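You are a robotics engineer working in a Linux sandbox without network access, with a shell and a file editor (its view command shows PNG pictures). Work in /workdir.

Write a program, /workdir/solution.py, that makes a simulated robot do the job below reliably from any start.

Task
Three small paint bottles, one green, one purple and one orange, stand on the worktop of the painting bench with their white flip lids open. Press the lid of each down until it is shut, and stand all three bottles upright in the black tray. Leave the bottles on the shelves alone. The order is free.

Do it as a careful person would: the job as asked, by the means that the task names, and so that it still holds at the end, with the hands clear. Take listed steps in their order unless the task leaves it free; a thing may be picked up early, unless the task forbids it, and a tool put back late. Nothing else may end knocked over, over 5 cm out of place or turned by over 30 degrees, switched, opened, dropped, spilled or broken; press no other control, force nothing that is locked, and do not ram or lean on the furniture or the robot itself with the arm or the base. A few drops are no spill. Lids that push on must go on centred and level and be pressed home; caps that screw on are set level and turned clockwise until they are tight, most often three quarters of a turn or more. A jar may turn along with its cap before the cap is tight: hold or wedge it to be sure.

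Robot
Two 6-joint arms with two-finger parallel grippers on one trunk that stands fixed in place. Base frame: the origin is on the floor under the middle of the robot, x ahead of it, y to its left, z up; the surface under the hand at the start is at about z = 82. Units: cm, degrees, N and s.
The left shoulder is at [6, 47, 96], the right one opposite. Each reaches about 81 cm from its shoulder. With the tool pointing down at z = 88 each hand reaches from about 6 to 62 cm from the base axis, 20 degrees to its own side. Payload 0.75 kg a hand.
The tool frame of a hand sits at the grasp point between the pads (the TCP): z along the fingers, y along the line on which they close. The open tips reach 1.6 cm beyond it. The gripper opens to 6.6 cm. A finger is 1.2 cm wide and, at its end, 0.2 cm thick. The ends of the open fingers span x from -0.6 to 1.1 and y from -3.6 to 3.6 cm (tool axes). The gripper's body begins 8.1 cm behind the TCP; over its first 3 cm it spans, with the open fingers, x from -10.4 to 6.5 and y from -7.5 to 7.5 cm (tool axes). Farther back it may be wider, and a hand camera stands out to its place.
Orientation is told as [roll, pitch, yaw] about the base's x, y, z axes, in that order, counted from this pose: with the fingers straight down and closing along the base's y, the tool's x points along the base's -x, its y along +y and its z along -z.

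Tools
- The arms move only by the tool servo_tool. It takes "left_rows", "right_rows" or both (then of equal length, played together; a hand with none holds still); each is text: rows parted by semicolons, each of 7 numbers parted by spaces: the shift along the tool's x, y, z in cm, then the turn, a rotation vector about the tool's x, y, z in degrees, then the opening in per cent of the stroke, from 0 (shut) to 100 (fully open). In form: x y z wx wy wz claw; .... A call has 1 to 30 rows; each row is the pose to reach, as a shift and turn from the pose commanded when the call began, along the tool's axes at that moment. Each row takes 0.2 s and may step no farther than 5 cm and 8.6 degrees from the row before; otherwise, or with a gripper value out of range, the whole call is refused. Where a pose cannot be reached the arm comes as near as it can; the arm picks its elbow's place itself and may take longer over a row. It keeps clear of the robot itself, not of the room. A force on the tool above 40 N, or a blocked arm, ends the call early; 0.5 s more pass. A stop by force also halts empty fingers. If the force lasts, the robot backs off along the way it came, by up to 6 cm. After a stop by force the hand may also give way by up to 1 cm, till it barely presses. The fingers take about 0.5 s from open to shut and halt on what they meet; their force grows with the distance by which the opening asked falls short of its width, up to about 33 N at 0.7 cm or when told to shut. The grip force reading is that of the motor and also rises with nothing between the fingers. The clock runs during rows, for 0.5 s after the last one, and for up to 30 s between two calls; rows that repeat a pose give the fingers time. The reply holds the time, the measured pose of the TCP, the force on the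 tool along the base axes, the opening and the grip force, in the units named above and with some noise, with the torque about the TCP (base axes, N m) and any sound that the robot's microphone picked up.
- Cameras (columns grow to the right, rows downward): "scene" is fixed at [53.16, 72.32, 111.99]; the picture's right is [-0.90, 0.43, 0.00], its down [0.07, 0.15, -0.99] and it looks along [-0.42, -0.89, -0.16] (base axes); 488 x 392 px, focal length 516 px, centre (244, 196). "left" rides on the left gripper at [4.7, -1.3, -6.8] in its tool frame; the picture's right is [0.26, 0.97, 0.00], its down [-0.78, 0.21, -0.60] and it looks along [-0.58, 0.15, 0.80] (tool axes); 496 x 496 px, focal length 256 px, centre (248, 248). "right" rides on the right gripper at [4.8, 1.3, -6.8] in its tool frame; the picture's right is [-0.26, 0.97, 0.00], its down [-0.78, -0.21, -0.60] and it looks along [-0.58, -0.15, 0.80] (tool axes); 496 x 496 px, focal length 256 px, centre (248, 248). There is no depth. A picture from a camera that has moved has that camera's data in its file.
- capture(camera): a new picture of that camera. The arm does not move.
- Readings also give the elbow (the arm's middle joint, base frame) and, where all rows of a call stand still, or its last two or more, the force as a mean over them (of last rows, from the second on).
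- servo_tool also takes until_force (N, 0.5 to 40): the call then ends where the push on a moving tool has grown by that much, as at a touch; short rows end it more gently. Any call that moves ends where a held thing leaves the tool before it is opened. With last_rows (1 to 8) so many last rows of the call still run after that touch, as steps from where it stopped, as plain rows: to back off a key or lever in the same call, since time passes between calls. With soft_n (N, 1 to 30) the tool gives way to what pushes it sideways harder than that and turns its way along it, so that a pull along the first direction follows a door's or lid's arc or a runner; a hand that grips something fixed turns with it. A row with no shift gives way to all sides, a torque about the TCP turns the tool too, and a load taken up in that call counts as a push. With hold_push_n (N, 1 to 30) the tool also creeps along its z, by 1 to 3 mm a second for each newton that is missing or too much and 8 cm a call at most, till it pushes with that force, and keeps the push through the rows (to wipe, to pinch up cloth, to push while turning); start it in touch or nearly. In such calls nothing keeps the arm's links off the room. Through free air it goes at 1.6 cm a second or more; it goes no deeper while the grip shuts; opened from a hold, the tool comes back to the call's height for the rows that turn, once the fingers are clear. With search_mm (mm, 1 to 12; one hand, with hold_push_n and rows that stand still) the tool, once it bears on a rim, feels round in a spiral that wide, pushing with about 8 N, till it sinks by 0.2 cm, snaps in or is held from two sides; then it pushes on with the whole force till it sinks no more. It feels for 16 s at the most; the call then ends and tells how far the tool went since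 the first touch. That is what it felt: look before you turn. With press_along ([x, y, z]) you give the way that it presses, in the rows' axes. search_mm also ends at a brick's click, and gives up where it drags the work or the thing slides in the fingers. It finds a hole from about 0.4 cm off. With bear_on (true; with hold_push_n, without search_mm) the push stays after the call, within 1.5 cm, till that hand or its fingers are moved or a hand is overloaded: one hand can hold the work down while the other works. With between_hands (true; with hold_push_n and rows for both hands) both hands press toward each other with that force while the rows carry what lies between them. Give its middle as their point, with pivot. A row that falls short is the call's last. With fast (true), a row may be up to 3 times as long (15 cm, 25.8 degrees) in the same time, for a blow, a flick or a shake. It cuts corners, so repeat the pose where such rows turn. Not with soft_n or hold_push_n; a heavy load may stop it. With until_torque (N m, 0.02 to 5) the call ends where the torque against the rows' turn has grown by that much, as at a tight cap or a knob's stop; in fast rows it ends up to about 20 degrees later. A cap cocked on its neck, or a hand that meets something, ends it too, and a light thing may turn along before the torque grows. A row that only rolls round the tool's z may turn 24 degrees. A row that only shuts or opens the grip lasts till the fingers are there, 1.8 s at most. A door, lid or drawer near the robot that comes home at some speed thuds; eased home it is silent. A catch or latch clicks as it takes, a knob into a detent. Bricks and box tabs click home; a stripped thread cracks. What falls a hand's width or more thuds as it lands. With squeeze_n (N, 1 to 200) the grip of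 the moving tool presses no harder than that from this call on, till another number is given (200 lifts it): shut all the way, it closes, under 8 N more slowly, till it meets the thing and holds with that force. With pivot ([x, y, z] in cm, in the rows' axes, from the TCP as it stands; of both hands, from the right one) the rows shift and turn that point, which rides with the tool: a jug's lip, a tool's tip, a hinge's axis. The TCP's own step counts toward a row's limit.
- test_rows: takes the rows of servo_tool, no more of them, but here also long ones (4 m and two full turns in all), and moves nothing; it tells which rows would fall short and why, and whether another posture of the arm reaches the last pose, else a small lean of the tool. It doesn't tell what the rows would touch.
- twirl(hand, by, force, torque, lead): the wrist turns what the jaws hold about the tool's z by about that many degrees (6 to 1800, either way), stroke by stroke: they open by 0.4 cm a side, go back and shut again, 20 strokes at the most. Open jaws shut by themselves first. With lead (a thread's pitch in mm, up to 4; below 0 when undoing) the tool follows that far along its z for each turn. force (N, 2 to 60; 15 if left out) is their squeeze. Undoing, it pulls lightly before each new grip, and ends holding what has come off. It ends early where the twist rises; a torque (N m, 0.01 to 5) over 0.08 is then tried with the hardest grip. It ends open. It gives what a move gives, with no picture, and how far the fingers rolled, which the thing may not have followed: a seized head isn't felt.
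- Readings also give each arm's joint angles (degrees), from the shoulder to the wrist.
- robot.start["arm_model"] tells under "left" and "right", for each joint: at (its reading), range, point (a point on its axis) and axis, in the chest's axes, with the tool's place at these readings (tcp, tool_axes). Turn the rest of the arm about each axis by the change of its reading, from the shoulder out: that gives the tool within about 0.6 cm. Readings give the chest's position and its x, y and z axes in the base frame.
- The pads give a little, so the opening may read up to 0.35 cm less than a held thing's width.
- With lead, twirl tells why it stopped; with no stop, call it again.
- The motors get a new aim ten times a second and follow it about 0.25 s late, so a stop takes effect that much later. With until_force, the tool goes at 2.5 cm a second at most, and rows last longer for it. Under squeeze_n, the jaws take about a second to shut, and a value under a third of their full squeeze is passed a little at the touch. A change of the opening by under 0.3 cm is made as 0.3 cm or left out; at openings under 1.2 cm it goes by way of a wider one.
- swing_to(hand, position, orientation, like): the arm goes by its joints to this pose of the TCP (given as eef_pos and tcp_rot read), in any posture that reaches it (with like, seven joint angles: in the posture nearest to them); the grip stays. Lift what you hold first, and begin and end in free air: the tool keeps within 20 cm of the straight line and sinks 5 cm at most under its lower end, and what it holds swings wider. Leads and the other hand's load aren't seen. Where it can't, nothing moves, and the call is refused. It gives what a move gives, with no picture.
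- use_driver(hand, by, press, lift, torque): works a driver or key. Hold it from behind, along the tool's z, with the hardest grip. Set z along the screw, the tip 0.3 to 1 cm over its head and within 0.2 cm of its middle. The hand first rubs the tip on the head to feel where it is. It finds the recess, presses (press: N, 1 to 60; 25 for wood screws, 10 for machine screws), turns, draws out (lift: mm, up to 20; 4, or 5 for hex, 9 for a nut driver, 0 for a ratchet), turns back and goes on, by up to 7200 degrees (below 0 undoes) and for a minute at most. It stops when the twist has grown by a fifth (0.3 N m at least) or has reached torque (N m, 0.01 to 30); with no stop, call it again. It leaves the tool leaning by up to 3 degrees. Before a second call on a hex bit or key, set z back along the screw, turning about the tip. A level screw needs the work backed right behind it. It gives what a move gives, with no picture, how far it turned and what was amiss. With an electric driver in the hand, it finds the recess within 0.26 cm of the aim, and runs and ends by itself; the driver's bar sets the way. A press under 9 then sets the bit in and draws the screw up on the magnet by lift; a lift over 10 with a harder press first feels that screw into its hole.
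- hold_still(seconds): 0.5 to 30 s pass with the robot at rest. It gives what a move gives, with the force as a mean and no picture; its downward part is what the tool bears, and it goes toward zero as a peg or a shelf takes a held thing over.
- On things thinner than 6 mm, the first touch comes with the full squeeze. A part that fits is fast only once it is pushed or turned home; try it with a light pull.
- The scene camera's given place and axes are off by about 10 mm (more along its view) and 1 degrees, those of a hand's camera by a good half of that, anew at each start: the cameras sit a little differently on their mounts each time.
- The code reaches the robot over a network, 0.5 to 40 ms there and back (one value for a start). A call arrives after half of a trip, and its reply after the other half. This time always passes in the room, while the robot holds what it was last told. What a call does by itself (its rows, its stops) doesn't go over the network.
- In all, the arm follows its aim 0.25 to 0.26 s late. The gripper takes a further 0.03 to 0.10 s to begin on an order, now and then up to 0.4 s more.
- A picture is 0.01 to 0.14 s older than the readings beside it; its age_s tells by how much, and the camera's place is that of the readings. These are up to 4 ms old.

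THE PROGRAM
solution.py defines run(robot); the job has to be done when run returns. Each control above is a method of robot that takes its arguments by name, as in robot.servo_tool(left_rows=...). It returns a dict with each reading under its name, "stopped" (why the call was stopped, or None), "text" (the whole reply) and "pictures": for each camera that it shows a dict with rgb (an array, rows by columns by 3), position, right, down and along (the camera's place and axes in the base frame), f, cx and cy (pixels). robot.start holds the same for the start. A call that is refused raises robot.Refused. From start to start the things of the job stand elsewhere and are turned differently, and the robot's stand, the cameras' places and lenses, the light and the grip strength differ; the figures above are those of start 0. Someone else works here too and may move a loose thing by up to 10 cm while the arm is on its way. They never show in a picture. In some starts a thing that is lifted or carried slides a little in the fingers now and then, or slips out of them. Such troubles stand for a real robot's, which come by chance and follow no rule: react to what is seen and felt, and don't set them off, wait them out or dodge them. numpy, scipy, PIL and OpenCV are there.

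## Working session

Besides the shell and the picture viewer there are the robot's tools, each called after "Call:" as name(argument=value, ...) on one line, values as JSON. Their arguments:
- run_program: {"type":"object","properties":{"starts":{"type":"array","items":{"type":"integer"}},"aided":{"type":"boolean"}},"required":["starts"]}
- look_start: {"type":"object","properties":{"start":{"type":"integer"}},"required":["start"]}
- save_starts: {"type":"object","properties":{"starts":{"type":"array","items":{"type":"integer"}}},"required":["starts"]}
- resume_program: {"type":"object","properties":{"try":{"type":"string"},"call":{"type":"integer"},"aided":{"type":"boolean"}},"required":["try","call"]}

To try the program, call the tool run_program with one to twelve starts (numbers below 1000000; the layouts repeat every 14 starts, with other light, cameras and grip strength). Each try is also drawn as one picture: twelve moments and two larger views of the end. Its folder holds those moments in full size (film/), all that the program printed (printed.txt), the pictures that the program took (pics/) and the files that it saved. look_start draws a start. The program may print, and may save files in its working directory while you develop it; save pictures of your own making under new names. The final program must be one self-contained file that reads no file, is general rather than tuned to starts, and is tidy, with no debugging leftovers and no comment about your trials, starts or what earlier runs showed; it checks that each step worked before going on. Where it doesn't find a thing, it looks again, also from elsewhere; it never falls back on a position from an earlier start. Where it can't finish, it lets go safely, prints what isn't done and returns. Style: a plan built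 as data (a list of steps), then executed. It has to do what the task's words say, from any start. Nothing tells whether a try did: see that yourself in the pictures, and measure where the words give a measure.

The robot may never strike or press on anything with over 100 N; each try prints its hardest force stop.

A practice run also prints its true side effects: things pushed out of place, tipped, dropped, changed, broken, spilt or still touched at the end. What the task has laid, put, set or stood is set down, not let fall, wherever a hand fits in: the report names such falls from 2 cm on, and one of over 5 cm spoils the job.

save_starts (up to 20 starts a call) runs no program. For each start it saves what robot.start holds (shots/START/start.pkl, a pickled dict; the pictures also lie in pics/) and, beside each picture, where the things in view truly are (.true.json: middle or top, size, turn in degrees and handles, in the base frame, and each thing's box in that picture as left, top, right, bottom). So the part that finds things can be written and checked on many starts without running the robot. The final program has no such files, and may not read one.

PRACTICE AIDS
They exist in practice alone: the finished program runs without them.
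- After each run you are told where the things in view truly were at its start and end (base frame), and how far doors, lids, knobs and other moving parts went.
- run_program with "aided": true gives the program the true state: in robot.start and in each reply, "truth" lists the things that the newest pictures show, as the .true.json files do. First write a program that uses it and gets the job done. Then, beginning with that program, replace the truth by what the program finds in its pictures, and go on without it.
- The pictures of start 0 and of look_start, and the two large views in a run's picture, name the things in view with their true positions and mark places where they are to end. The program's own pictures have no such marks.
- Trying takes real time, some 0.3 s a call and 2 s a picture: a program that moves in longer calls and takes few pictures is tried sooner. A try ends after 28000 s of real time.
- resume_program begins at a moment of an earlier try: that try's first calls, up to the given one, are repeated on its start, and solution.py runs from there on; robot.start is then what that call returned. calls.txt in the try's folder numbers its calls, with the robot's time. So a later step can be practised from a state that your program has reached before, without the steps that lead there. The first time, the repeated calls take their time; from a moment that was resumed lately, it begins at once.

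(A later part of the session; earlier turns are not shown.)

```bash
cd /workdir/dev; ls; wc -l core.py vision.py models.py task.py; cat mk.sh; cat inj2.py
```

```text
carries.py
chk.sh
core.py
data.py
dbg.py
e1.py
e2.py
e3.py
e4.py
e5.py
ed.py
explib.py
folds.py
inj.py
inj2.py
jumps.py
kin.py
layouts.pkl
lib.py
mk.sh
mkset.py
models.py
mosaic.py
old
show.py
t1.py
t10.py
t11.py
t12.py
t13.py
t14.py
t15.py
t16.py
t17.py
t18.py
t19.py
t2.py
t20.py
t21.py
t22.py
t23.py
t24.py
t25.py
t26.py
t27.py
t28.py
t29.py
t3.py
t30.py
t31.py
t32.py
t33.py
t34.py
t35.py
t36.py
t37.py
t38.py
t39.py
t4.py
t40.py
t41.py
t42.py
t43.py
t44.py
t45.py
t5.py
t6.py
t7.py
t8.py
t9.py
task.py
trays.py
vision.py
x1.py
  245 core.py
  187 vision.py
  324 models.py
  903 task.py
 1659 total
#!/bin/bash
# lib.py for offline work; solution.py with (default) or without (arg: final) logging
cd /workdir/dev; cat core.py vision.py models.py task.py > lib.py
if [ "$1" = final ]; then cp lib.py ../solution.py; else cat lib.py dbg.py > ../solution.py; fi

# ---- practice only: knock a bottle over with its lid open; lose the grip at the rim
_rng=None; _left={}
_fold=Job.fold; _bo=Hand.back_out
def _fold2(self,bottle):
    _left['in']=True
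    try: return _fold(self,bottle)
    finally: _left['in']=False
def _bo2(self,d):
    if _left.get('in'):
        _left['knock']-=1
        if _left['knock']==0:
            v=unit(self.rot[:,1]*[1,1,0]); v*=np.sign(v[0]+0.01); log('!! INJECT knock',v); self.move(self.p+5*v,step=2.0)
    return _bo(self,d)
Job.fold=_fold2; Hand.back_out=_bo2
_bring=Job.bring; _af=Arm.follow
def _bring2(self,*a):
    _left['job']=self
    try: return _bring(self,*a)
    finally: _left['job']=None
def _af2(self,poses,*a,**k):
    J=_left.get('job')
    if J and 2.8<self.width<3.5 and -3.5<J.bench.tray.inset(self.p)<1.5:
        _left['drop']-=1
        if _left['drop']==0:
            log('!! INJECT drop at inset',J.bench.tray.inset(self.p))
            _af(self,poses[:2],opening=3.9,rest=0); return _af(self,poses[2:],opening=0.0)
    return _af(self,poses,*a,**k)
Job.bring=_bring2; Arm.follow=_af2
_run2=run
def run(robot):
    global _rng
    _rng=np.random.default_rng(int(robot.start['pictures']['scene']['rgb'].sum()))
    _left.update(knock=_rng.integers(1,5),drop=_rng.integers(1,7))
    _run2(robot)
```

```bash
cd /workdir/dev; cat task.py | head -520
```

```text
# ---------------------------------------------------------------- the hands

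TRAVEL_HEIGHT = 96.5            # a travelling hand stays above this, clear of all that stands on the bench
HAND_BOXES = np.array([[[-10.4, -7.5, -30.0], [6.5, 7.5, -8.1]], [[2.7, -3.3, -8.1], [6.7, 3.3, -5.8]]])
HAND_CORNERS = np.vstack([grid(box[:, 0], np.linspace(*box[:, 1], 3), box[1:, 2]) for box in HAND_BOXES])


def box_distance(points, boxes):
    outside = np.maximum(boxes[:, None, 0] - points, points - boxes[:, None, 1]).clip(min=0)
    return np.linalg.norm(outside, axis=2).min()


def apart(a, b):
    """The distance between places, seen from above."""
    return np.linalg.norm((a - b)[..., :2], axis=-1)


class Hand(Arm):
    """An arm with its camera."""

    def __init__(self, robot, side):
        super().__init__(robot, side)
        shot = robot.start["pictures"][side]
        self.camera = self.rot.T @ (np.array(shot["position"]) - self.p)
        self.sight = self.rot.T @ unit(np.array(shot["along"]) - 0.5 * np.array(shot["down"]))
        self.correction = np.zeros(6)
        self.rest = np.array([30.0, 45.0 * np.sign(self.kin.shoulder[1]), 110.0])

    def shot(self):
        return self.robot.capture(camera=self.side)["pictures"][self.side]

    def picture(self, corrected=True):
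        return Picture(self.shot(), corrected * self.correction, finger_parts(self.p, self.rot, self.width, back=7.5))

    def calibrate(self, pictures):
        """Find how the camera sits from where the open fingers show. Returns whether they were found."""
        picture = pictures[-1]
        picture.tone = np.max([other.tone for other in pictures], axis=0)
        dark = ramp(picture.tone[:, :, 0], math.log(125), math.log(100))
        fingers = finger_parts(self.p, self.rot, self.width)
        picture.clear[:] = 0
        for finger in fingers:
            cv2.circle(picture.clear, np.int32(picture.project(finger[0])), 120, 1.0, -1)

        def shape(x):
            seen = (np.array(fingers) - picture.position) @ picture.axes.T
            return list(picture.position + (seen - x[:3]) @ turn(x[3:]).T @ picture.axes)

        sigma = [0.5, 0.5, 1.2, 0.5, 0.5, 0.5]
        fits = [fit_outline(picture, shape, sigma, [dark, dark], (30, 20, 12, 6, 4, 3, 3), start)
                for start in grid([-0.4, 0.4], [-0.3, 0.6], np.arange(-2.0, 2.1), [0], [0], [0])]
        correction, found = max(fits, key=lambda fit: fit[1][:, 1].sum())
        support = (found[:, 1] / (found[:, 0] + 1)).min()
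        if support > 0.5:
            self.correction = correction
        return support > 0.85

    def reaches(self, p, rot, margin=3.0):
        return self.kin.margin(self.kin.solve(p, rot)) > margin

    def bearing(self, p):
        return angle_of(p - self.kin.shoulder)

    def distance(self, p):
        return apart(p, self.kin.shoulder)

    def raised(self, p, rot):
        """The pose lifted to travel height, and drawn in as far as that takes."""
        lowest = p[2] + min((HAND_CORNERS @ rot[2]).min(), TIP * rot[2, 2] - 3.6 * abs(rot[2, 1]))
        p = p + UP * max(0.0, TRAVEL_HEIGHT - lowest)
        for back in np.arange(0.0, 10.0, 0.5):
            if self.reaches(p - back * heading(self.bearing(p)), rot, 0.5):
                return p - back * heading(self.bearing(p)), rot
        return p, rot

    def travel(self, p, rot, **options):
        """Go to a pose over the tops of everything."""
        first, last = self.raised(self.p, self.rot), self.raised(p, rot)
        a, b = self.kin.solve(*first, self.q), self.kin.solve(*last)
        if self.kin.margin(a) < 0 or self.kin.margin(b) < 0:
            raise Trouble("a pose is out of the %s arm's reach" % self.side)
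        count = 1 + int(max(np.linalg.norm(last[0] - first[0]) / 3.0, np.abs(b - a).max() / 7.0))
        poses = [self.raised(*self.kin.pose(q)) for q in np.linspace(a, b, count + 1)]
        poses += [(point, rot) for point in np.linspace(last[0], p, 2 + int(np.linalg.norm(last[0] - p) / 1.5))[1:]]
        self.expect(self.follow(poses, **options))

    def go(self, p, rot=None, **options):
        self.expect(self.move(p, rot, **options))

    def expect(self, stopped):
        if stopped:
            raise Trouble("the %s arm was %s" % (self.side, stopped))

    def back_out(self, distance):
        """Draw the fingers straight back, as far of the way as the arm can."""
        for way in np.arange(distance, 0.0, -1.0):
            if self.reaches(self.p - way * self.rot[:, 2], self.rot, 0.5):
                return self.go(self.p - way * self.rot[:, 2], step=1.2)

    def park(self):
        if np.linalg.norm(self.p - self.rest) > 3:
            self.travel(self.rest, tool_axes(0), opening=FULL_OPENING)

    def view(self, target, distance, slant, swing=0.0):
        """Put the camera where the target shows above the fingers, seen at a slant from the vertical."""
        for elbow, share, more in grid([52.0, 0.0], [1.0, 0.5, 0.0], np.arange(0, 45, 5)):
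            rot = tool_axes(self.bearing(target) + share * swing, 10.0 - slant - more)
            p, _ = self.raised(target - rot @ (distance * self.sight + self.camera), rot)
            if self.reaches(p, rot) and self.kin.solve(p, rot)[2] > elbow:
                return self.travel(p, rot, opening=FULL_OPENING)
        raise Trouble("the %s camera cannot be brought to bear" % self.side)


# ---------------------------------------------------------------- what is known of the bench

SURVEY = [(38, 22), (38, -24), (36, 0), (49, 22), (49, -26), (38, 42), (38, -44), (50, 0), (52, 42), (52, -44),
          (27, 20), (27, -20), (27, 0)]
GROUND = grid(np.arange(10.0, 76.0), np.arange(-70.0, 71.0), [TABLE]).reshape(66, 141, 3)
LID_ANGLES = (0.0, 15.0, 30.0, 45.0, 60.0, 80.0, LID_OPEN, 125.0, 148.0)
LID_SHUT = 10.0


class Bench:
    """The bottles, the tray and the free room, as the hands' cameras have seen them."""

    def __init__(self, hands):
        self.hands = hands
        self.bottles, self.tray = {}, None
        self.shut = set()
        self.doubts = dict.fromkeys(("tray",) + COLOURS, math.inf)
        self.swings = {colour: itertools.cycle((0, 45, -45)) for colour in COLOURS}
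        self.bare = np.zeros(GROUND.shape[:2], np.float32)
        self.free = np.zeros_like(self.bare)

    def take(self, hand):
        """Make room for a hand by parking the other."""
        for other in self.hands:
            if other is not hand:
                other.park()
        return hand

    def nearest_hand(self, p):
        return min(self.hands, key=lambda hand: hand.distance(p))

    def others(self, colour):
        return [bottle for name, bottle in self.bottles.items() if name != colour]

    def in_tray(self, bottle):
        return bottle.stands() and self.tray.holds(bottle.top, -BODY_RADIUS)

    def gaps(self, colour, spots):
        """How far some spots are from the nearest other bottle's axis."""
        spheres = np.vstack([np.full(3, 1000.0)] + [other.spheres() for other in self.others(colour)])
        return apart(spots[..., None, :], spheres).min(axis=-1)

    def floor(self, p):
        """The spot on the worktop or in the tray under a point."""
        return np.array([*p[:2], TABLE + Tray.FLOOR * self.tray.holds(p)])

    def free_room(self, points):
        """How far the worktop is bare around some points (rows by columns by 3)."""
        return sample(self.free, (points - GROUND[0, 0])[..., 1::-1])

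    def look(self, hand):
        """Take a picture, and add what it shows of bare worktop to the map of free room."""
        picture = hand.picture()
        near = np.linalg.norm(GROUND - picture.position, axis=2) < 55
        self.bare = np.maximum(self.bare, near * sample(picture.wood * picture.clear, picture.project(GROUND)))
        for bottle in self.bottles.values():
            self.bare[apart(GROUND[:, :, None], bottle.spheres()).min(axis=2) < 3.5] = 1
        known = self.bare if self.tray is None else np.maximum(self.bare, self.tray.holds(GROUND, 2.0))
        self.free = cv2.distanceTransform(np.uint8(cv2.blur(known, (3, 3)) > 0.45), cv2.DIST_L2, 5)
        return picture

    def record(self, picture, bottle):
        self.bottles[bottle.colour] = bottle.levelled()
        self.doubts[bottle.colour] = picture.doubt(bottle.top)
        return self.bottles[bottle.colour]

    def record_tray(self, picture, tray):
        self.tray = tray.levelled()
        self.doubts["tray"] = picture.doubt(tray.middle)

    def is_news(self, name, picture, old, new):
        """Whether a thing is seen better than before, or too far from its old place for an error of sight."""
        doubt = picture.doubt(new)
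        return doubt < self.doubts[name] or apart(new, old) > doubt + self.doubts[name]

    def note(self, picture, wanted=()):
        """Search a picture for the tray and the bottles. Returns the names of what it shows."""
        seen = set()
        for colour in COLOURS:
            old = self.bottles.get(colour)
            lids = [old.lid if old else LID_OPEN]
            if colour in wanted and colour not in self.shut:
                lids += [lid for lid in (LID_OPEN, 45.0, 0.0) if abs(lid - lids[0]) > 15]
            poses = (False, True) if old and (colour in wanted or not old.stands()) else (False,)
            fits = [fit for fit in (find_bottle(picture, colour, lids, lying) for lying in poses) if fit]
            new = max(fits, key=lambda fit: fit.edges).bottle if fits else None
            if new and np.linalg.norm(new.top - picture.position) < 45:
                seen.add(colour)
                if not old or new.stands() != old.stands() or self.is_news(colour, picture, old.top, new.top):
                    self.record(picture, new)
        tray = find_tray(picture)
        if tray:
            seen.add("tray")
            if not self.tray or self.is_news("tray", picture, self.tray.middle, tray.middle):
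                self.record_tray(picture, tray)
        return seen

    def search(self, names):
        """Look over the bench, first where these things last were. Returns those that were not found."""
        missing = set(names)
        last = {colour: bottle.waist() for colour, bottle in self.bottles.items()}
        if self.tray:
            last["tray"] = self.tray.middle
        spots = [last[name][:2] for name in sorted(missing & set(last))] + SURVEY
        spots = [np.array([x, y, TABLE + 4]) for x, y in spots]
        while missing and spots:
            if missing <= set(last):
                spots.sort(key=lambda spot: min(apart(spot, last[name]) for name in missing))
            spot = spots.pop(0)
            hand = self.take(self.nearest_hand(spot))
            hand.view(spot, 34.0, 35.0)
            missing -= self.note(self.look(hand), missing)
        return missing

    def track(self, picture, colour, reach, afresh=False):
        """Find a bottle again near where it was; None if it is not there. 'afresh', its lid may stand anyhow."""
        old = self.bottles[colour]
        distance = np.linalg.norm(old.top - picture.position)
        view = picture.without([part for other in self.others(colour) for part in other.parts()
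                                if np.linalg.norm(other.top - picture.position) < distance])
        slant = 3.5 if old.stands() else 8.0
        guesses, sigma = [old], [1, 1, 0.8, slant, slant, 3, 0.1 if colour in self.shut else 3]
        if afresh and colour not in self.shut:
            guesses += [Bottle(colour, old.top, old.axes @ turn([0, 0, angle]), lid)
                        for lid in LID_ANGLES for angle in (range(0, 360, 12) if lid else [0])]
            sigma[5:] = 12, 8
        new, areas, edges, support = best_fit(view, guesses, reach, sigma, lambda bottle: bottle.lid_change(old) / 10)
        paints = paint_areas(view, new)
        convincing = support > 0.48 and edges > 0 and max(areas, 0) + edges > 6.5 + 1.8 * apart(new.top, old.top)
        same = max(paints.values()) < 2 * paints[colour] + 1 and self.gaps(colour, new.top) > 2.0
        return self.record(picture, new) if convincing and same and new.stands() == old.stands() else None

    def inspect(self, colour):
        """Look closely at a bottle, searching for it if need be."""
        for _ in range(4):
            waist = self.bottles[colour].waist()
            hand = self.take(self.nearest_hand(waist))
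            distance = 17.0 if self.bottles[colour].stands() else 22.0
            hand.view(waist + 1.5 * UP, distance, 28.0, next(self.swings[colour]))
            picture = self.look(hand)
            seen = self.note(picture)
            bottle = self.track(picture, colour, 3.0, afresh=True)
            if bottle and apart(bottle.waist(), waist) < 5:
                return bottle
            if colour not in seen:
                self.doubts[colour] = math.inf
                if self.search([colour]):
                    break
        raise Trouble("the %s bottle could not be made out" % colour)

    def inspect_tray(self, colour):
        """Look closely at the tray and the bottles in it, from the side on which a bottle waits."""
        for swing in (0, 40, -40):
            middle = self.tray.middle
            hand = self.take(self.nearest_hand(0.65 * middle + 0.35 * self.bottles[colour].top))
            hand.view(middle + 2 * UP, 29.0, 25.0, swing)
            picture = self.look(hand)
            self.doubts["tray"] = math.inf
            if "tray" not in self.note(picture):
                if self.search(["tray"]):
                    raise Trouble("the tray was not found")
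            elif apart(self.tray.middle, middle) < 5:
                self.track_in_tray(picture, colour)
                return

    def track_in_tray(self, picture, colour):
        """Sight the other bottles in the tray. Returns whether one of them is seen just where it was."""
        pairs = [(old, self.track(picture, old.colour, 2.5)) for old in self.others(colour) if self.in_tray(old)]
        return any(new and apart(new.top, old.top) < 1.2 for old, new in pairs)


# ---------------------------------------------------------------- planning the hands' poses

LID_PRESSABLE, LID_FOLDED = 58.0, 42.0
LID_SURPRISE = 20.0             # a lid seen this far from where it was expected calls for a new plan
LONGEST_STROKE = 33.0           # over a wider turn the hand strays from its reading enough to lift the bottle
PINCH_OPENING, GRASP_OPENING = 4.8, 5.2
CARRY_LIFT = 4.3                # of a carried bottle over the worktop: just over the tray's rim
FREE_STAGE, RIM_STAGE = 14.0, 2.5       # how far a bottle is carried between two checks


class OutOfReach(Trouble):
    """No hand can do a step with the bottle where it is."""


def pinch_pose(bottle, flip, lean, roll):
    """Fingers on both sides of the lid; the hand leans toward the hinge and rolls in the lid's plane."""
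    normal = bottle.axes @ turn([0, bottle.lid, 0]) @ UP
    rot = turn(roll * normal) @ bottle.axes @ turn([0, lean, 0]) @ turn([0, 0, flip]) @ TOOL_DOWN
    return bottle.on_lid([0, 0, 0.4]) - 1.0 * rot[:, 2], rot


def folded_pose(bottle, p, rot, angle):
    hinge, swing = bottle.point(HINGE), turn(-angle * bottle.axes[:, 1])
    return hinge + swing @ (p - hinge), swing @ rot


def press_pose(bottle, rot, lid):
    """The shut fingers' tip on the lid's top, near its front."""
    normal = bottle.axes @ turn([0, lid, 0]) @ UP
    tip = bottle.on_lid([-0.55, 0, 0.8], lid) + normal * (np.abs(normal @ rot) @ [0.5, 0.15, 0])
    return tip - TIP * rot[:, 2], rot


def grasp_pose(bottle, rot):
    """Fingers on both sides of the waist; a lying bottle is taken square, with the tips clear of the worktop."""
    if bottle.stands():
        return bottle.waist(), rot
    across = unit(np.cross(bottle.axes[:, 2], UP))
    rot = turn(righting(rot[:, 1], across * np.sign(across @ rot[:, 1]))) @ rot
    return bottle.waist() - 0.8 * rot[:, 2], rot


class Planner:
    """Chooses, for each thing to be done, the hand and the pose with the most room."""

    def __init__(self, bench):
        self.bench, self.hands = bench, bench.hands
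        self.shunned = []           # poses in which something went wrong

    def cost(self, hand, poses, colour, opening, slack=0.0, carried=False):
        """How awkward the worst of some poses at a bottle is; infinite if one is out of reach or touches something."""
        half = opening / 2
        boxes = np.vstack([HAND_BOXES, [[[-1.2, -half - 0.8, -2.0], [1.5, half + 0.8, TIP]],
                                        [[-2.4, -half - 2.0, -8.1], [3.2, half + 2.0, -2.0]]]])
        worst, q = 0.0, None
        for p, rot in poses:
            q = hand.kin.solve(p, rot, q)
            margin = hand.kin.margin(q)
            if margin < 4 - 6 * slack:
                return math.inf
            corners = p + HAND_CORNERS @ rot.T
            gap = (corners[:, 2] - TABLE - 1.0 - Tray.HEIGHT * self.bench.tray.holds(corners, 2.0)).min()
            for name, bottle in self.bench.bottles.items():
                if not (carried and name == colour):
                    spheres = (bottle.spheres() - p) @ rot
                    gap = min(gap, box_distance(spheres, HAND_BOXES if name == colour else boxes) - BODY_RADIUS)
            if gap < 0.7 - slack:
                return math.inf
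            clutter = ramp(self.bench.free_room(corners[None])[0], 3.0, 0.0) * ramp(corners[:, 0], 25.0, 30.0)
            low = ramp(corners[:, 2], 95.0, 88.0) * (8 + 120 * clutter)
            stretch = ramp(q[2], 62.0, 30.0)        # a straight elbow turns its friction into a large force reading
            again = sum(ramp(np.trace(rot.T @ bad), 2.7, 2.95) for place, bad in self.shunned if apart(p, place) < 5)
            worst = max(worst, 15 * ramp(margin, 14.0, 4.0) + 50 * stretch + 25 * ramp(gap, 2.0, 0.5)
                        + low.max() + 25 * again)
        return worst

    def cheapest(self, options, colour, opening, carried=False):
        """Of options (bias, hand, poses, choice), the least sum of bias and cost, with its hand and choice."""
        best = (math.inf, None, None)
        for bias, hand, poses, choice in sorted(options, key=lambda option: option[0]):
            if bias >= best[0]:
                break
            total = bias + self.cost(hand, poses, colour, opening, carried=carried)
            if total < best[0]:
                best = total, hand, choice
        return best

    def choose(self, options, colour, opening):
        _, hand, choice = self.cheapest(options, colour, opening)
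        if hand is None:
            raise OutOfReach("no hand can get at the %s bottle" % colour)
        return hand, choice

    def fold(self, bottle):
        """The hand, its pinch and the angle of the stroke that swing the lid forward."""
        def poses(p, rot, stroke):
            yield p - 5.5 * rot[:, 2], rot
            for angle in np.linspace(0, stroke, 4):
                last, last_rot = folded_pose(bottle, p, rot, angle)
                yield last, last_rot
            yield last - 5.5 * last_rot[:, 2], last_rot

        needed, options = bottle.lid - LID_FOLDED, []
        needed /= math.ceil(needed / LONGEST_STROKE)
        for pinch in grid([0, 180], np.arange(-30, 51, 5), [0, -15, 15, -30, 30]):
            p, rot = pinch_pose(bottle, *pinch)
            for hand, stroke in itertools.product(self.hands, {needed, min(needed, 20.0)}):
                bias = abs(pinch[1] - stroke / 2) / 2 + abs(pinch[2]) + pinch[0] / 60 + 2 * (needed - stroke)
                options.append((bias + hand.distance(p) / 2, hand, poses(p, rot, stroke), (pinch, stroke)))
        return self.choose(options, bottle.colour, PINCH_OPENING)

    def press(self, bottle):
        """The hand and its turn for pressing the lid; its camera is to see the lid from the side."""
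        options = []
        for hand, (lean, swing) in itertools.product(self.hands, grid(np.arange(0, 51, 10), np.arange(-180, 180, 15))):
            rot = tool_axes(hand.bearing(bottle.top) + swing, -lean)
            first, last = press_pose(bottle, rot, bottle.lid)[0], press_pose(bottle, rot, 0.0)[0]
            bias = lean + abs(swing) / 15 + 12 * abs(rot[:, 1] @ bottle.axes[:, 1]) + hand.distance(bottle.top) / 2
            options.append((bias, hand, [(first - 6 * rot[:, 2], rot), (first, rot), (last - 2 * UP, rot)], rot))
        return self.choose(options, bottle.colour, 0.0)

    @staticmethod
    def visit(p, rot):
        """The poses by which a hand comes to a bottle and lifts it, or sets it down and leaves it."""
        return [(p + shift, rot) for shift in (-8 * rot[:, 2], -4 * rot[:, 2], -0.5 * UP, (CARRY_LIFT + 0.3) * UP)]

    def ways_up(self, bottle, hands, leans):
        """Options for taking a lying bottle and swinging it upright where it is."""
        swing, along = righting(bottle.axes[:, 2], UP), turn([0, 0, angle_of(bottle.axes[:, 2])])
        for hand, (flip, lean) in itertools.product(hands, grid([0, 180], leans)):
            p, rot = grasp_pose(bottle, along @ turn([0, lean, 0]) @ turn([0, 0, flip]) @ TOOL_DOWN)
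            end = np.array([*p[:2], TABLE + BOTTLE_HEIGHT - GRASP_DEPTH + 0.4])
            arc = [(p + share * (end - p) + CARRY_LIFT * UP, turn(share * swing) @ rot)
                   for share in np.linspace(0, 1, 5)]
            yield hand.distance(p) / 2, hand, self.visit(p, rot) + arc + self.visit(end, arc[-1][1]), rot

    def stand_up(self, bottle):
        """The hand and its turn at the grasp for standing a bottle up."""
        return self.choose(self.ways_up(bottle, self.hands, np.arange(20, 46, 3)), bottle.colour, GRASP_OPENING)

    def tray_spots(self, colour):
        """Free spots in the tray with their biases: room is kept for bottles still to come, near to their hands."""
        def crowding(gaps):
            return 30 * ramp(gaps, 8.0, 5.2) + 60 * ramp(gaps, 5.4, 4.6) + 1000 * (gaps < 4.6)

        tray, others = self.bench.tray, self.bench.others(colour)
        local = np.vstack([grid(np.linspace(-6.6, 6.6, 7), [-2.8, 0, 2.8], [Tray.FLOOR]),
                           grid([-7.7, 7.7], [-3.7, 3.7], [Tray.FLOOR])])
        spots, waiting = tray.point(local), [other for other in others if not tray.holds(other.top)]
        own = np.abs(local[:, 1]) + 30 * (tray.inset(spots) < 4)
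        own += sum(crowding(apart(spots[:, None], other.spheres()).min(axis=1)) for other in others)
        ways = grid(*[np.arange(len(spots))] * (1 + len(waiting))).T
        totals = own[ways].sum(axis=0)
        totals += sum(crowding(apart(spots[a], spots[b])) for a, b in itertools.combinations(ways, 2))
        for other, way in zip(waiting, ways[1:]):
            distances = self.bench.nearest_hand(other.top).distance(spots[way])
            totals += 0.5 * distances + 4 * np.maximum(distances - 54, 0)
        biases = totals.reshape(len(spots), -1).min(axis=1)
        return [(bias - biases.min(), spot) for bias, spot, first in zip(biases, spots, own) if first < 1000]

    def bench_spots(self, colour):
        """Roomy spots on the worktop, as near to the tray as that allows."""
        tray, spots = self.bench.tray, grid(np.arange(28.0, 45.0, 4), np.arange(-48.0, 49.0, 4), [TABLE])
        room = np.minimum(self.bench.free_room(spots[None])[0], self.bench.gaps(colour, spots) - 3)
        biases = apart(spots, tray.middle) + np.abs(spots[:, 0] - 36)
        biases += 60 * ramp(room, 10.0, 5.0) + 30 * tray.holds(spots, 9.0)
        return [(biases[k], spots[k]) for k in np.argsort(biases) if room[k] > 5 and not tray.holds(spots[k], 6.0)][:12]

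    def drop(self, hand, bottle, rot, spots):
        """The cheapest of some spots for a bottle that is taken with this turn: the cost, the spot and the turn there.

        A lying bottle is laid across the arm's bearing, so that it can be stood up next.
        """
        options, foot = [], np.array([*bottle.waist()[:2], bottle.lowest()])
        front = angle_of(-rot[:, 0] if bottle.stands() else bottle.axes[:, 2])
        swings = np.arange(-120, 121, 15) if bottle.stands() else (-95, -70, 70, 95)
        for (bias, spot), swing in itertools.product(spots(bottle.colour), swings):
            yaw = turn([0, 0, hand.bearing(spot) + swing - front])
            there = bottle.moved(yaw, foot, spot)
            if not bottle.stands():
                bias += self.cheapest(self.ways_up(there, [hand], [32]), bottle.colour, GRASP_OPENING, carried=True)[0]
            options.append((bias + abs(swing) / 10, hand, self.visit(*grasp_pose(there, yaw @ rot)), (spot, yaw @ rot)))
        total, _, choice = self.cheapest(options, bottle.colour, GRASP_OPENING, carried=True)
        return total, choice

    def nudge(self, load, wanted):
        """A roomy spot in the tray, near a wanted one and a short way from the held bottle; None if there is none."""
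        hand, colour, steps = load.hand, load.pose.colour, np.arange(-3.0, 3.1, 0.25)
        spots = grid(steps, steps, [0]) + [*load.bottle().waist()[:2], wanted[2]]
        insets, gaps = self.bench.tray.inset(spots), self.bench.gaps(colour, spots)
        crowding = ramp(insets, 4.2, 2.8) ** 2 + ramp(gaps, 5.6, 4.0) ** 2
        for k in np.argsort(apart(spots, wanted) + 8 * crowding):
            poses = self.visit(*load.hand_pose(spots[k], hand.rot))
            if crowding[k] < 1 and self.cost(hand, poses, colour, GRASP_OPENING, slack=0.6, carried=True) < math.inf:
                return spots[k]
        return None

    def carry(self, bottle, spots):
        """The hand and its turn at the grasp with which a bottle can go to one of some spots."""
        best, along = (math.inf,), angle_of(bottle.axes[:, 2])
        for lean, hand in itertools.product(range(10, 41, 5) if bottle.stands() else (0, 15, -15, 30), self.hands):
            if abs(lean) >= best[0]:
                continue
            bearing, options = hand.bearing(bottle.top), []
            for yaw in bearing + np.arange(-120, 121, 15) if bottle.stands() else (along, along + 180):
                p, rot = grasp_pose(bottle, tool_axes(yaw, -lean))
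                options.append((abs(lean) + abs(wrap(yaw - bearing)) / 10, hand, self.visit(p, rot), rot))
            total, _, rot = self.cheapest(options, bottle.colour, GRASP_OPENING)
            if total < best[0]:
                total += self.drop(hand, bottle, rot, spots)[0]
                if total < best[0]:
                    best = total, hand, rot
        if best[0] == math.inf:
            raise OutOfReach("no hand can carry the %s bottle there" % bottle.colour)
        return best[1:]

    def stages(self, way, rot, swing):
        """Cut a way, along which the hand turns by a swing, into stages.

        They are short at the tray's rim: a bottle that slides down there pushes the tray until the stage ends.
        """
        along = np.append(0, np.cumsum(apart(way[1:], way[:-1]) + 1e-6))

        def places(shares):
            return np.transpose([np.interp(shares * along[-1], along, values) for values in way.T])

        fine = np.linspace(0, 1, 200)
        longest = np.where(np.abs(self.bench.tray.inset(places(fine))) < 2.8, RIM_STAGE, FREE_STAGE)
        count = np.cumsum(np.maximum(along[-1] / longest, np.linalg.norm(swing) / 50)) / len(fine)
        ends = np.interp(np.linspace(0, count[-1], 2 + int(count[-1])), count, fine)
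        for first, last in zip(ends, ends[1:]):
            rows = min(15, 6 + int((last - first) * max(along[-1], np.linalg.norm(swing) / 4)))
            shares = first + (last - first) * (1 - np.cos(np.linspace(0, math.pi, rows)[1:])) / 2
            yield [(place, turn(share * swing) @ rot) for place, share in zip(places(shares), shares)]
```

```bash
cd /workdir/dev; cat task.py | tail -n +521
```

```text
    def route(self, load, spot, rot):
        """The stages (lists of places and turns) that take a held bottle over a spot, low and round other things."""
        hand, colour, start = load.hand, load.pose.colour, load.bottle().waist()
        vias = np.vstack([(start + spot) / 2, grid(np.arange(22.0, 60.0, 2), np.arange(-56.0, 57.0, 2), [TABLE])])
        ways = np.concatenate([np.linspace(start, vias, 16, axis=1), np.linspace(vias, spot, 16, axis=1)], axis=1)
        ways[:, :, 2] = TABLE + CARRY_LIFT
        toll = 1 + 4 * ramp(self.bench.free_room(ways), 9.0, 1.0) ** 2
        gaps = self.bench.gaps(colour, ways) - (0 if load.bottle().stands() else 4)
        toll += 8 * ramp(gaps, 6.5, 4.5) + 200 * ramp(gaps, 4.8, 3.8)
        lengths = np.linalg.norm(np.diff(ways, axis=1), axis=2)
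        swing = turn_of(rot @ hand.rot.T)
        swings = [swing] if np.linalg.norm(swing) < 90 else [swing, swing - 360 * unit(swing)]
        for k, swing in itertools.product(np.argsort((lengths * toll[:, 1:]).sum(axis=1))[:150], swings):
            stages = list(self.stages(ways[k], hand.rot, swing))
            poses = (load.hand_pose(*step) for stage in stages for step in stage)
            if self.cost(hand, poses, colour, 2 * BODY_RADIUS, slack=0.5, carried=True) < math.inf:
                return stages
        raise Trouble("there is no way to carry the %s bottle" % colour)


# ---------------------------------------------------------------- the job

FAILURES, ROUNDS = 10, 24       # a bottle is given up after so many failed steps, the job after so many plans


class Job:
    """The steps of the work, and the handling they are made of."""

    def __init__(self, robot):
        self.hands = [Hand(robot, "left"), Hand(robot, "right")]
        self.bench = Bench(self.hands)
        self.planner = Planner(self.bench)
        self.load = None
        self.done = set()
        self.presses = dict.fromkeys(COLOURS, 0)
        self.failures = dict.fromkeys(COLOURS, 0)

    # ------------------------------------------------------------ handling

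    def sight(self, hand, colour, reach, afresh=False):
        bottle = self.bench.track(self.bench.look(hand), colour, reach, afresh)
        if bottle is None:
            self.bench.doubts[colour] = math.inf
            raise Trouble("the %s bottle is not where it was" % colour)
        return bottle

    def approach(self, hand, colour, p, rot, gap, opening):
        """Go to a gap's distance from a pose, and look at the bottle from there."""
        self.bench.take(hand).travel(p - gap * rot[:, 2], rot, opening=opening)
        return self.sight(hand, colour, 3.0, afresh=True)

    def close_in(self, hand, bottle, pose_for, gaps):
        """Go on to a pose at a bottle, along the fingers, looking again after each move aside and at each gap."""
        for gap, next_gap in zip(gaps, gaps[1:] + (0.0,)):
            for _ in range(2):
                p, rot = pose_for(bottle)
                if np.linalg.norm(np.cross(p - hand.p, rot[:, 2])) < 0.7:
                    break
                hand.go(p - gap * rot[:, 2], rot, step=1.2)
                bottle = self.sight(hand, bottle.colour, 1.5)
            p, rot = pose_for(bottle)
            if self.planner.cost(hand, [(p, rot)], bottle.colour, hand.opening, slack=0.6) == math.inf:
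                raise Trouble("there is no room for the hand at the %s bottle" % bottle.colour)
            hand.go(p - next_gap * rot[:, 2], rot, step=1.0, within=0.15)
            if next_gap:
                bottle = self.sight(hand, bottle.colour, 1.5)
        return bottle

    def fold(self, bottle):
        """Swing the lid forward between the fingers: pushed from behind, it would tip the bottle over.

        As the hand turns it strays from its reading; a look from each end of the stroke shows by how much.
        """
        hand, (pinch, stroke) = self.planner.fold(bottle)
        colour, first = bottle.colour, pinch_pose(bottle, *pinch)
        from_end = self.approach(hand, colour, *folded_pose(bottle, *first, stroke), 5.5, PINCH_OPENING)
        if from_end.lid_change(bottle) > LID_SURPRISE:
            return
        bottle = self.approach(hand, colour, *pinch_pose(from_end, *pinch), 5.5, PINCH_OPENING)
        if bottle.lid_change(from_end) > LID_SURPRISE:
            return
        stray = np.clip(from_end.top - bottle.top, -1.0, 1.0)
        bottle = self.close_in(hand, bottle, lambda seen: pinch_pose(seen, *pinch), (5.5, 2.0))
        hand.grip(0.0, squeeze_n=22)
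        if not 1.8 < hand.width < 3.0:
            raise Trouble("the %s bottle's lid was missed" % colour)
        poses = []
        for share in np.linspace(0, 1, 10)[1:]:
            p, rot = folded_pose(bottle, hand.p, hand.rot, share * stroke)
            push = (0.1 + 0.4 * share) * UP         # keeps the bottle on its foot
            poses.append((p + share * stray - push, rot))
        hand.expect(hand.follow(poses, free=False))
        bottle.lid -= stroke
        hand.release(PINCH_OPENING)
        hand.back_out(5.0)

    def press(self, bottle):
        """Press the lid down along its arc with the shut fingers until it clicks."""
        hand, rot = self.planner.press(bottle)
        colour, clicks = bottle.colour, hand.clicks

        def above(seen):
            return press_pose(seen, rot, seen.lid)[0] + 0.8 * UP

        bottle = self.approach(hand, colour, above(bottle), rot, 3.5, FULL_OPENING)
        if bottle.lid > LID_PRESSABLE + 3:
            return
        hand.go(above(bottle) - 2.0 * rot[:, 2], rot, opening=0.0, step=0.7, rest=4)
        hand.go(above(bottle), rot, step=0.7, within=0.15)
        poses = [press_pose(bottle, rot, lid) for lid in np.linspace(bottle.lid, 0.0, 2 + int(abs(bottle.lid) / 5))]
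        home = poses[-1][0]
        for depth in (0.3, 0.7, 1.1, 1.5, 1.9):
            hand.expect(hand.follow(poses + [(home - depth * UP, rot)], free=False))
            poses = []
            if hand.clicks > clicks or hand.p[2] - (home[2] - depth) > 1.2:
                break
        self.presses[colour] += 1
        bottle.lid = 0.0
        hand.go(hand.p + 3.0 * UP, step=0.8)

    def pick(self, hand, bottle, rot):
        """Take a bottle by its waist and lift it."""
        colour = bottle.colour
        bottle = self.approach(hand, colour, *grasp_pose(bottle, rot), 8.0, GRASP_OPENING)
        bottle = self.close_in(hand, bottle, lambda seen: grasp_pose(seen, rot), (8.0, 4.0))
        hand.grip(0.0, squeeze_n=20)
        if not BODY_GRIP < hand.width < 3.6:
            raise Trouble("the %s bottle was missed" % colour)
        self.load = Load(hand, bottle, hand.picture())
        hand.go(hand.p + CARRY_LIFT * UP, step=1.0)
        self.check_load()

    def can_rest(self):
        """Whether the held bottle is over the spot it came from or over bare worktop."""
        bench, waist = self.bench, self.load.bottle().waist()
        room = min(bench.free_room(waist[None, None]).item(), bench.gaps(self.load.pose.colour, waist) - 2)
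        return apart(waist, self.load.origin) < 2 or (room > 5 and not bench.tray.holds(waist, 4.0))

    def watch_load(self):
        """See how the bottle sits in the fingers. Returns the picture and how well the bottle matches it."""
        if not self.load.is_held():
            raise Trouble("the %s bottle has slipped out" % self.load.pose.colour)
        picture = self.load.hand.picture()
        return picture, self.load.follow(picture)

    def check_load(self):
        """Make sure that the bottle sits well: one that has slid is better taken anew. Returns the picture."""
        colour = self.load.pose.colour
        picture, match = self.watch_load()
        if match < 0.45:
            raise Trouble("the %s bottle is not seen in the fingers" % colour)
        if self.load.has_slid() and self.can_rest() and self.failures[colour] < FAILURES // 2:
            raise Trouble("the %s bottle has slid in the fingers" % colour)
        return picture

    def righted(self, rot):
        """The turn of the hand, nearest to this one, that has the held bottle upright, or level if it rather lies."""
        axis = rot @ self.load.pose.axes[:, 2]
        return turn(righting(axis, UP if axis[2] > 0.55 else heading(angle_of(axis)))) @ rot

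    def bring(self, spot, rot, check):
        """Take the held bottle over a spot, with a check after each stage. Returns what the last check gave."""
        load, hand = self.load, self.load.hand
        for stage in self.planner.route(load, spot, rot):
            first, *rest = [load.hand_pose(*step) for step in stage]
            hand.expect(hand.follow(hand.line(*first, step=1.0) + rest))
            result = check()
        return result

    def set_down(self, spot):
        """Right the held bottle, lower it until the hand no longer follows its command, and let go."""
        load, hand = self.load, self.load.hand
        p, rot = load.hand_pose(spot + (CARRY_LIFT - Tray.FLOOR) * UP, self.righted(hand.rot))
        if apart(p, hand.p) > 1.0:
            hand.go(p, rot, step=0.8)
            if hand.width < BODY_GRIP:
                load.follow(hand.picture())
        p, rot = load.hand_pose(spot, self.righted(rot))
        hand.go(p + 1.0 * UP, rot, step=0.8, within=0.3)
        for depth in np.arange(0.5, 3.1, 0.5):
            hand.go(p - depth * UP, rot, step=0.3, free=False)
            if hand.p[2] - (p[2] - depth) > 0.35:
                break
        self.let_go()

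    def let_go(self):
        load, hand = self.load, self.load.hand
        self.bench.bottles[load.pose.colour] = load.bottle().levelled()
        self.bench.doubts[load.pose.colour] = math.inf
        self.load = None
        hand.release(GRASP_OPENING)
        hand.back_out(8.0)

    def sight_spot(self, picture, spot):
        """Sight the tray and its bottles from over a spot. Returns that spot, corrected, or None if it is no good."""
        bench, colour = self.bench, self.load.pose.colour
        local = (spot - bench.tray.middle) @ bench.tray.axes
        picture = picture.without(self.load.bottle().parts(), border=14)
        unmoved = bench.track_in_tray(picture, colour)
        view = picture.without([part for other in bench.others(colour) for part in other.parts()], border=14)
        tray = fit_tray(view, bench.tray, 0.1)
        if tray:
            bench.record_tray(view, tray)
        elif not unmoved and self.failures[colour] < 2:         # after that, the dark floor at the spot has to do
            raise Trouble("the tray is not where it was")
        spot = self.planner.nudge(self.load, bench.tray.point(local))
        if spot is not None:
            pixels = view.project(spot + rings((2.4, 0), (1.8, 0), (1.0, 0))[None])
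            clear = sample(view.clear, pixels)
            if (clear * (1 - sample(view.dark, pixels))).sum() > 0.15 * clear.sum() + 1:
                raise Trouble("the spot in the tray is not free")
        return spot

    def carry(self, bottle, spots):
        """Take a bottle to the best of some spots."""
        hand, grasp = self.planner.carry(bottle, spots)
        self.pick(hand, bottle, grasp)
        for _ in range(3):
            _, choice = self.planner.drop(hand, bottle, grasp, spots)
            if choice is None:
                break
            spot, rot = choice
            picture = self.bring(spot, self.righted(rot), self.check_load)
            if self.bench.tray.holds(spot):
                spot = self.sight_spot(picture, spot)
            if spot is not None:
                return self.set_down(spot)
        raise Trouble("no spot for the %s bottle can be reached" % bottle.colour)

    def stand_up(self, bottle):
        """Swing a lying bottle upright and set it on its foot."""
        hand, rot = self.planner.stand_up(bottle)
        self.pick(hand, bottle, rot)
        spot = self.bench.floor(self.load.origin)
        swing = righting(self.load.bottle().axes[:, 2], UP)
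        hand.expect(hand.follow([self.load.hand_pose(spot + 2.5 * UP, turn(share * swing) @ hand.rot)
                                 for share in np.linspace(0, 1, 24)[1:]]))
        if hand.width < BODY_GRIP:          # the light falls on it anew now, so the width tells more than a picture
            self.check_load()
        self.set_down(spot)

    def put_back(self):
        """Set the held bottle down where it is, where it was taken, or else on a roomy spot of the worktop."""
        load, hand = self.load, self.load.hand
        spots = [load.bottle().waist() if self.can_rest() else load.origin, load.origin]
        roomy = [spot for _, spot in self.planner.bench_spots(load.pose.colour)]
        for spot in map(self.bench.floor, spots + sorted(roomy, key=lambda spot: apart(spot, hand.p))[:3]):
            if not self.load or not load.is_held():
                break
            try:
                if apart(load.bottle().waist(), spot) > 2:
                    swing = turn([0, 0, hand.bearing(spot) - hand.bearing(hand.p)])
                    self.bring(spot, swing @ hand.rot, self.watch_load)
                self.watch_load()
                self.set_down(spot)
            except Trouble as trouble:
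                print("put_back: %s" % trouble)
        if self.load and load.is_held():
            hand.move(hand.p - (load.bottle().lowest() - self.bench.floor(hand.p)[2]) * UP, step=0.4, free=False)
        if self.load:
            self.let_go()

    def recover(self):
        """Set down what is held, and draw the hands back."""
        self.planner.shunned += [(hand.p, hand.rot) for hand in self.hands]
        if self.load:
            self.put_back()
        for hand in self.hands:
            if hand.p[2] < TRAVEL_HEIGHT:
                hand.grip(max(hand.opening, PINCH_OPENING))
                hand.back_out(6.0)

    # ------------------------------------------------------------ the steps

    def calibrate_cameras(self):
        self.clear_hands()
        for hand in self.hands:
            pictures = []
            for yaw, pitch in ((0, 0), (-35, -12), (25, 10), (-60, 5)):
                hand.travel(hand.rest, tool_axes(yaw * np.sign(hand.rest[1]), pitch), opening=FULL_OPENING)
                pictures.append(hand.picture(corrected=False))
                if len(pictures) > 1 and hand.calibrate(pictures):
                    break

    def find_things(self):
        names = ["tray"] + self.colours_in_play()
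        missing = self.bench.search([name for name in names if self.bench.doubts[name] == math.inf])
        if "tray" in missing:
            raise Trouble("the tray was not found")
        for colour in missing:
            self.failures[colour] += FAILURES // 2

    def set_aside_for(self, action, colour, *arguments):
        """Do something with a bottle; where no hand can, first move it to a roomier spot."""
        try:
            action(self.bench.bottles[colour], *arguments)
        except OutOfReach:
            self.carry(self.bench.bottles[colour], self.planner.bench_spots)
            action(self.bench.inspect(colour), *arguments)

    def make_ready(self, colour):
        """Look at the bottle, and stand it up if it has fallen over."""
        if not self.bench.inspect(colour).stands():
            self.set_aside_for(self.stand_up, colour)
            if not self.bench.inspect(colour).stands():
                raise Trouble("the %s bottle does not stand" % colour)

    def shut_lid(self, colour):
        tries = itertools.count()
        while colour not in self.bench.shut:
            if next(tries) == 10:
                raise Trouble("the %s bottle's lid is not shut" % colour)
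            clicks, presses = sum(hand.clicks for hand in self.hands), self.presses[colour]
            self.set_aside_for(self.fold if self.bench.bottles[colour].lid > LID_PRESSABLE else self.press, colour)
            if sum(hand.clicks for hand in self.hands) > clicks:
                self.bench.shut.add(colour)
                self.bench.bottles[colour].lid = 0.0
            elif self.presses[colour] > presses:
                bottle = self.bench.inspect(colour)
                if not bottle.stands():
                    raise Trouble("the %s bottle has fallen over" % colour)
                if bottle.lid < LID_SHUT and presses:
                    self.bench.shut.add(colour)

    def put_in_tray(self, colour):
        if not self.bench.in_tray(self.bench.bottles[colour]):
            self.bench.inspect_tray(colour)
            self.set_aside_for(self.carry, colour, self.planner.tray_spots)
        self.confirm(colour)

    def confirm(self, colour):
        self.done.discard(colour)
        if not self.bench.in_tray(self.bench.inspect(colour)):
            raise Trouble("the %s bottle does not stand in the tray" % colour)
        self.done.add(colour)

    def clear_hands(self):
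        for hand in self.hands:
            hand.park()

    # ------------------------------------------------------------ the plan

    def colours_in_play(self):
        return [colour for colour in COLOURS if self.failures[colour] < FAILURES]

    def plan(self):
        """The steps still to be done; the bottle nearest to the tray goes first and clears the way for the next."""
        bottles, tray = self.bench.bottles, self.bench.tray
        colours = [colour for colour in self.colours_in_play() if colour in bottles]
        colours.sort(key=lambda colour: (self.failures[colour] // 2, apart(bottles[colour].top, tray.middle)))
        steps = [(step, colour) for colour in colours if colour not in self.done
                 for step in (self.make_ready, self.shut_lid, self.put_in_tray)]
        return steps + [(self.confirm, colour) for colour in colours]


def run(robot):
    job = Job(robot)

    def execute(steps):
        """Carry out steps until one fails. Returns whether all worked."""
        for step, *colour in steps:
            try:
                step(*colour)
            except Exception as trouble:        # whatever went wrong, the hands are made safe and the plan is made anew
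                print("%s: %s" % (step.__name__, trouble))
                if colour:
                    job.failures[colour[0]] += 1
                if step != job.recover:
                    execute([(job.recover,)])
                return False
        return True

    execute([(job.calibrate_cameras,)])
    for _ in range(ROUNDS):
        if execute([(job.find_things,)]) and execute(job.plan()) and job.done >= set(job.colours_in_play()):
            break
    execute([(job.clear_hands,)])
    for colour in COLOURS:
        if colour not in job.bench.shut:
            print("Not done: the %s bottle's lid is not shut." % colour)
        if colour not in job.done:
            print("Not done: the %s bottle does not stand in the tray." % colour)
```

```bash
cd /workdir/runs/028_start2012; wc log.txt; cat printed.txt | tail; cat ../../dev/dbg.py; grep -n "INJECT" log.txt
```

```text
  460  7630 43029 log.txt
shut_lid: the orange bottle is not where it was
make_ready: no hand can carry the orange bottle there
put_in_tray: the green bottle has slid in the fingers
make_ready: the orange bottle could not be made out
make_ready: the orange bottle could not be made out
make_ready: the orange bottle could not be made out
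Not done: the orange bottle's lid is not shut.
Not done: the orange bottle does not stand in the tray.


import pickle as _pk, functools as _ft, time as _tm
np.set_printoptions(suppress=True,linewidth=200,precision=2)
_out=open('log.txt','w'); _PICS=[]; _S={'truth':None,'t':0,'n':0}
def log(*a):
    _out.write('%6.1f '%_S['t']+' '.join(str(np.round(x,2)) if isinstance(x,(np.ndarray,float,np.floating)) else str(x) for x in a)+'\n'); _out.flush()
def _desc(v):
    if isinstance(v,Fit): return _desc(v.bottle)+' a%.0f e%.0f s%.2f'%v[1:]
    if isinstance(v,Bottle): return '<%s %s h%.0f lid%.0f tilt%.0f%s>'%(v.colour,np.round(v.top,1),angle_of(v.axes[:,0]),v.lid,math.degrees(math.acos(min(1,v.axes[2,2]))),' s%.2f m%.0f'%(v.support,v.merit) if hasattr(v,'merit') else '')
    if isinstance(v,Tray): return '<tray %s %.0f s%.2f>'%(np.round(v.middle,1),angle_of(v.axes[:,0]),getattr(v,'support',0))
    if isinstance(v,Arm): return v.side
    if isinstance(v,Picture): return 'pic%d'%getattr(v,'n',-1)
    if isinstance(v,np.ndarray) and v.shape==(3,3): return 'R(yaw%.0f lean%.0f)'%(angle_of(-v[:,0]),math.degrees(math.acos(min(1,-v[2,2]))))
    if isinstance(v,(tuple,list)): return '('+' '.join(map(_desc,v[:5]))+')'
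    if isinstance(v,(float,np.floating,np.ndarray)): return str(np.round(v,1))
    if callable(v) or isinstance(v,(Job,Bench,Planner)): return ''
    return str(v)
def _truth(p,rad=7):
    s=''
    for t in _S['truth'] or []:
        if ('lid' in t['name'] or 'bottle' in t['name']) and np.hypot(*(np.array(t['centre'][:2])-p[:2]))<rad and t['centre'][2]<105:
            s+=f" lid {t['now']}" if 'lid' in t['name'] else f" btl {t['centre']} tilt {t['tilt']} h {wrap(t['yaw']+90)}"
    return s
def _wrap(owner,name,enter=False):
    get=owner.get if isinstance(owner,dict) else lambda n:getattr(owner,n,None)
    f=get(name)
    if f is None: return
    @_ft.wraps(f)
    def g(*a,**k):
        if enter: log('>>',name,*map(_desc,a))
        t=_tm.process_time()
        try: r=f(*a,**k)
        except Trouble as e: log('!!',name,e); raise
        pics=[x for x in a if isinstance(x,Picture)]
        if pics and isinstance(r,(Bottle,Tray,Fit)) and hasattr(pics[0],'n'): _PICS[pics[0].n]['fits'].append((name,[r.rim()] if isinstance(r,Tray) else (r.bottle if isinstance(r,Fit) else r).parts()))
        if not enter and name!='fit_tray' and not (name.startswith('find_') and r is None): log('  ',name,*[_desc(x) for x in a if not isinstance(x,list)][:4],'->',_desc(r),'%.1fs'%(_tm.process_time()-t))
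        return r
    if isinstance(owner,dict): owner[name]=g
    else: setattr(owner,name,g)
for _n in ('fold','press','carry','pick','set_down','shut_lid','put_in_tray','put_back','recover','stand_up','make_ready','confirm','find_things'): _wrap(Job,_n,True)
for _n in ('search','inspect','inspect_tray'): _wrap(Bench,_n,True)
for _n in ('fold','press','carry','stand_up'): _wrap(Planner,_n)
_wrap(Job,'sight_spot'); _wrap(Bench,'record_tray'); _wrap(Bench,'track')
for _n in ('find_bottle','find_tray','fit_tray'): _wrap(globals(),_n)
_follow=Load.follow
def _follow2(self,picture):
    m=_follow(self,picture); d=self.pose.axes.T@(self.pose.waist()-self.first.waist()); slip=np.array([d[2],np.hypot(*d[:2]),turn_of(self.pose.axes@self.first.axes.T)[1]])
    log('   load pic%d'%picture.n,'slip',slip,'match',m,_desc(self.bottle())); _PICS[picture.n]['fits'].append(('load',self.bottle().parts())); return m
Load.follow=_follow2
_wrap(Hand,'calibrate')
_read=Arm.read
def _read2(self,reply):
    _read(self,reply); _S['t']=reply['time']; _S['truth']=reply.get('truth'); _S['n']+=1
    heard=[l for l in reply.get('text','').split('\n') if 'heard' in l]
    if self.p[2]<99 or heard or reply.get('stopped'): log('      .',self.side[0],self.p,reply[self.side+'_tcp_rot'],'w',self.width,'f',reply[self.side+'_contact_force'],_truth(self.p),*heard,reply.get('stopped') or '')
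Arm.read=_read2
_shot=Hand.shot
def _shot2(self):
    r=self.robot.capture(camera=self.side); pic=r['pictures'][self.side]
    _PICS.append(dict(side=self.side,pic=pic,p=self.p.copy(),rot=self.rot.copy(),width=self.width,q=self.q.copy(),truth=r.get('truth'),corr=self.correction.copy(),fits=[],t=_S['t']))
    return pic
Hand.shot=_shot2
_picture=Hand.picture
def _picture2(self,**k):
    P=_picture(self,**k); P.n=len(_PICS)-1; return P
Hand.picture=_picture2
_run=run
def run(robot):
    try: _run(robot)
    finally: _pk.dump(_PICS,open('pics.pkl','wb'))
48:  70.8 !! INJECT knock [0.31 0.95 0.  ]
```

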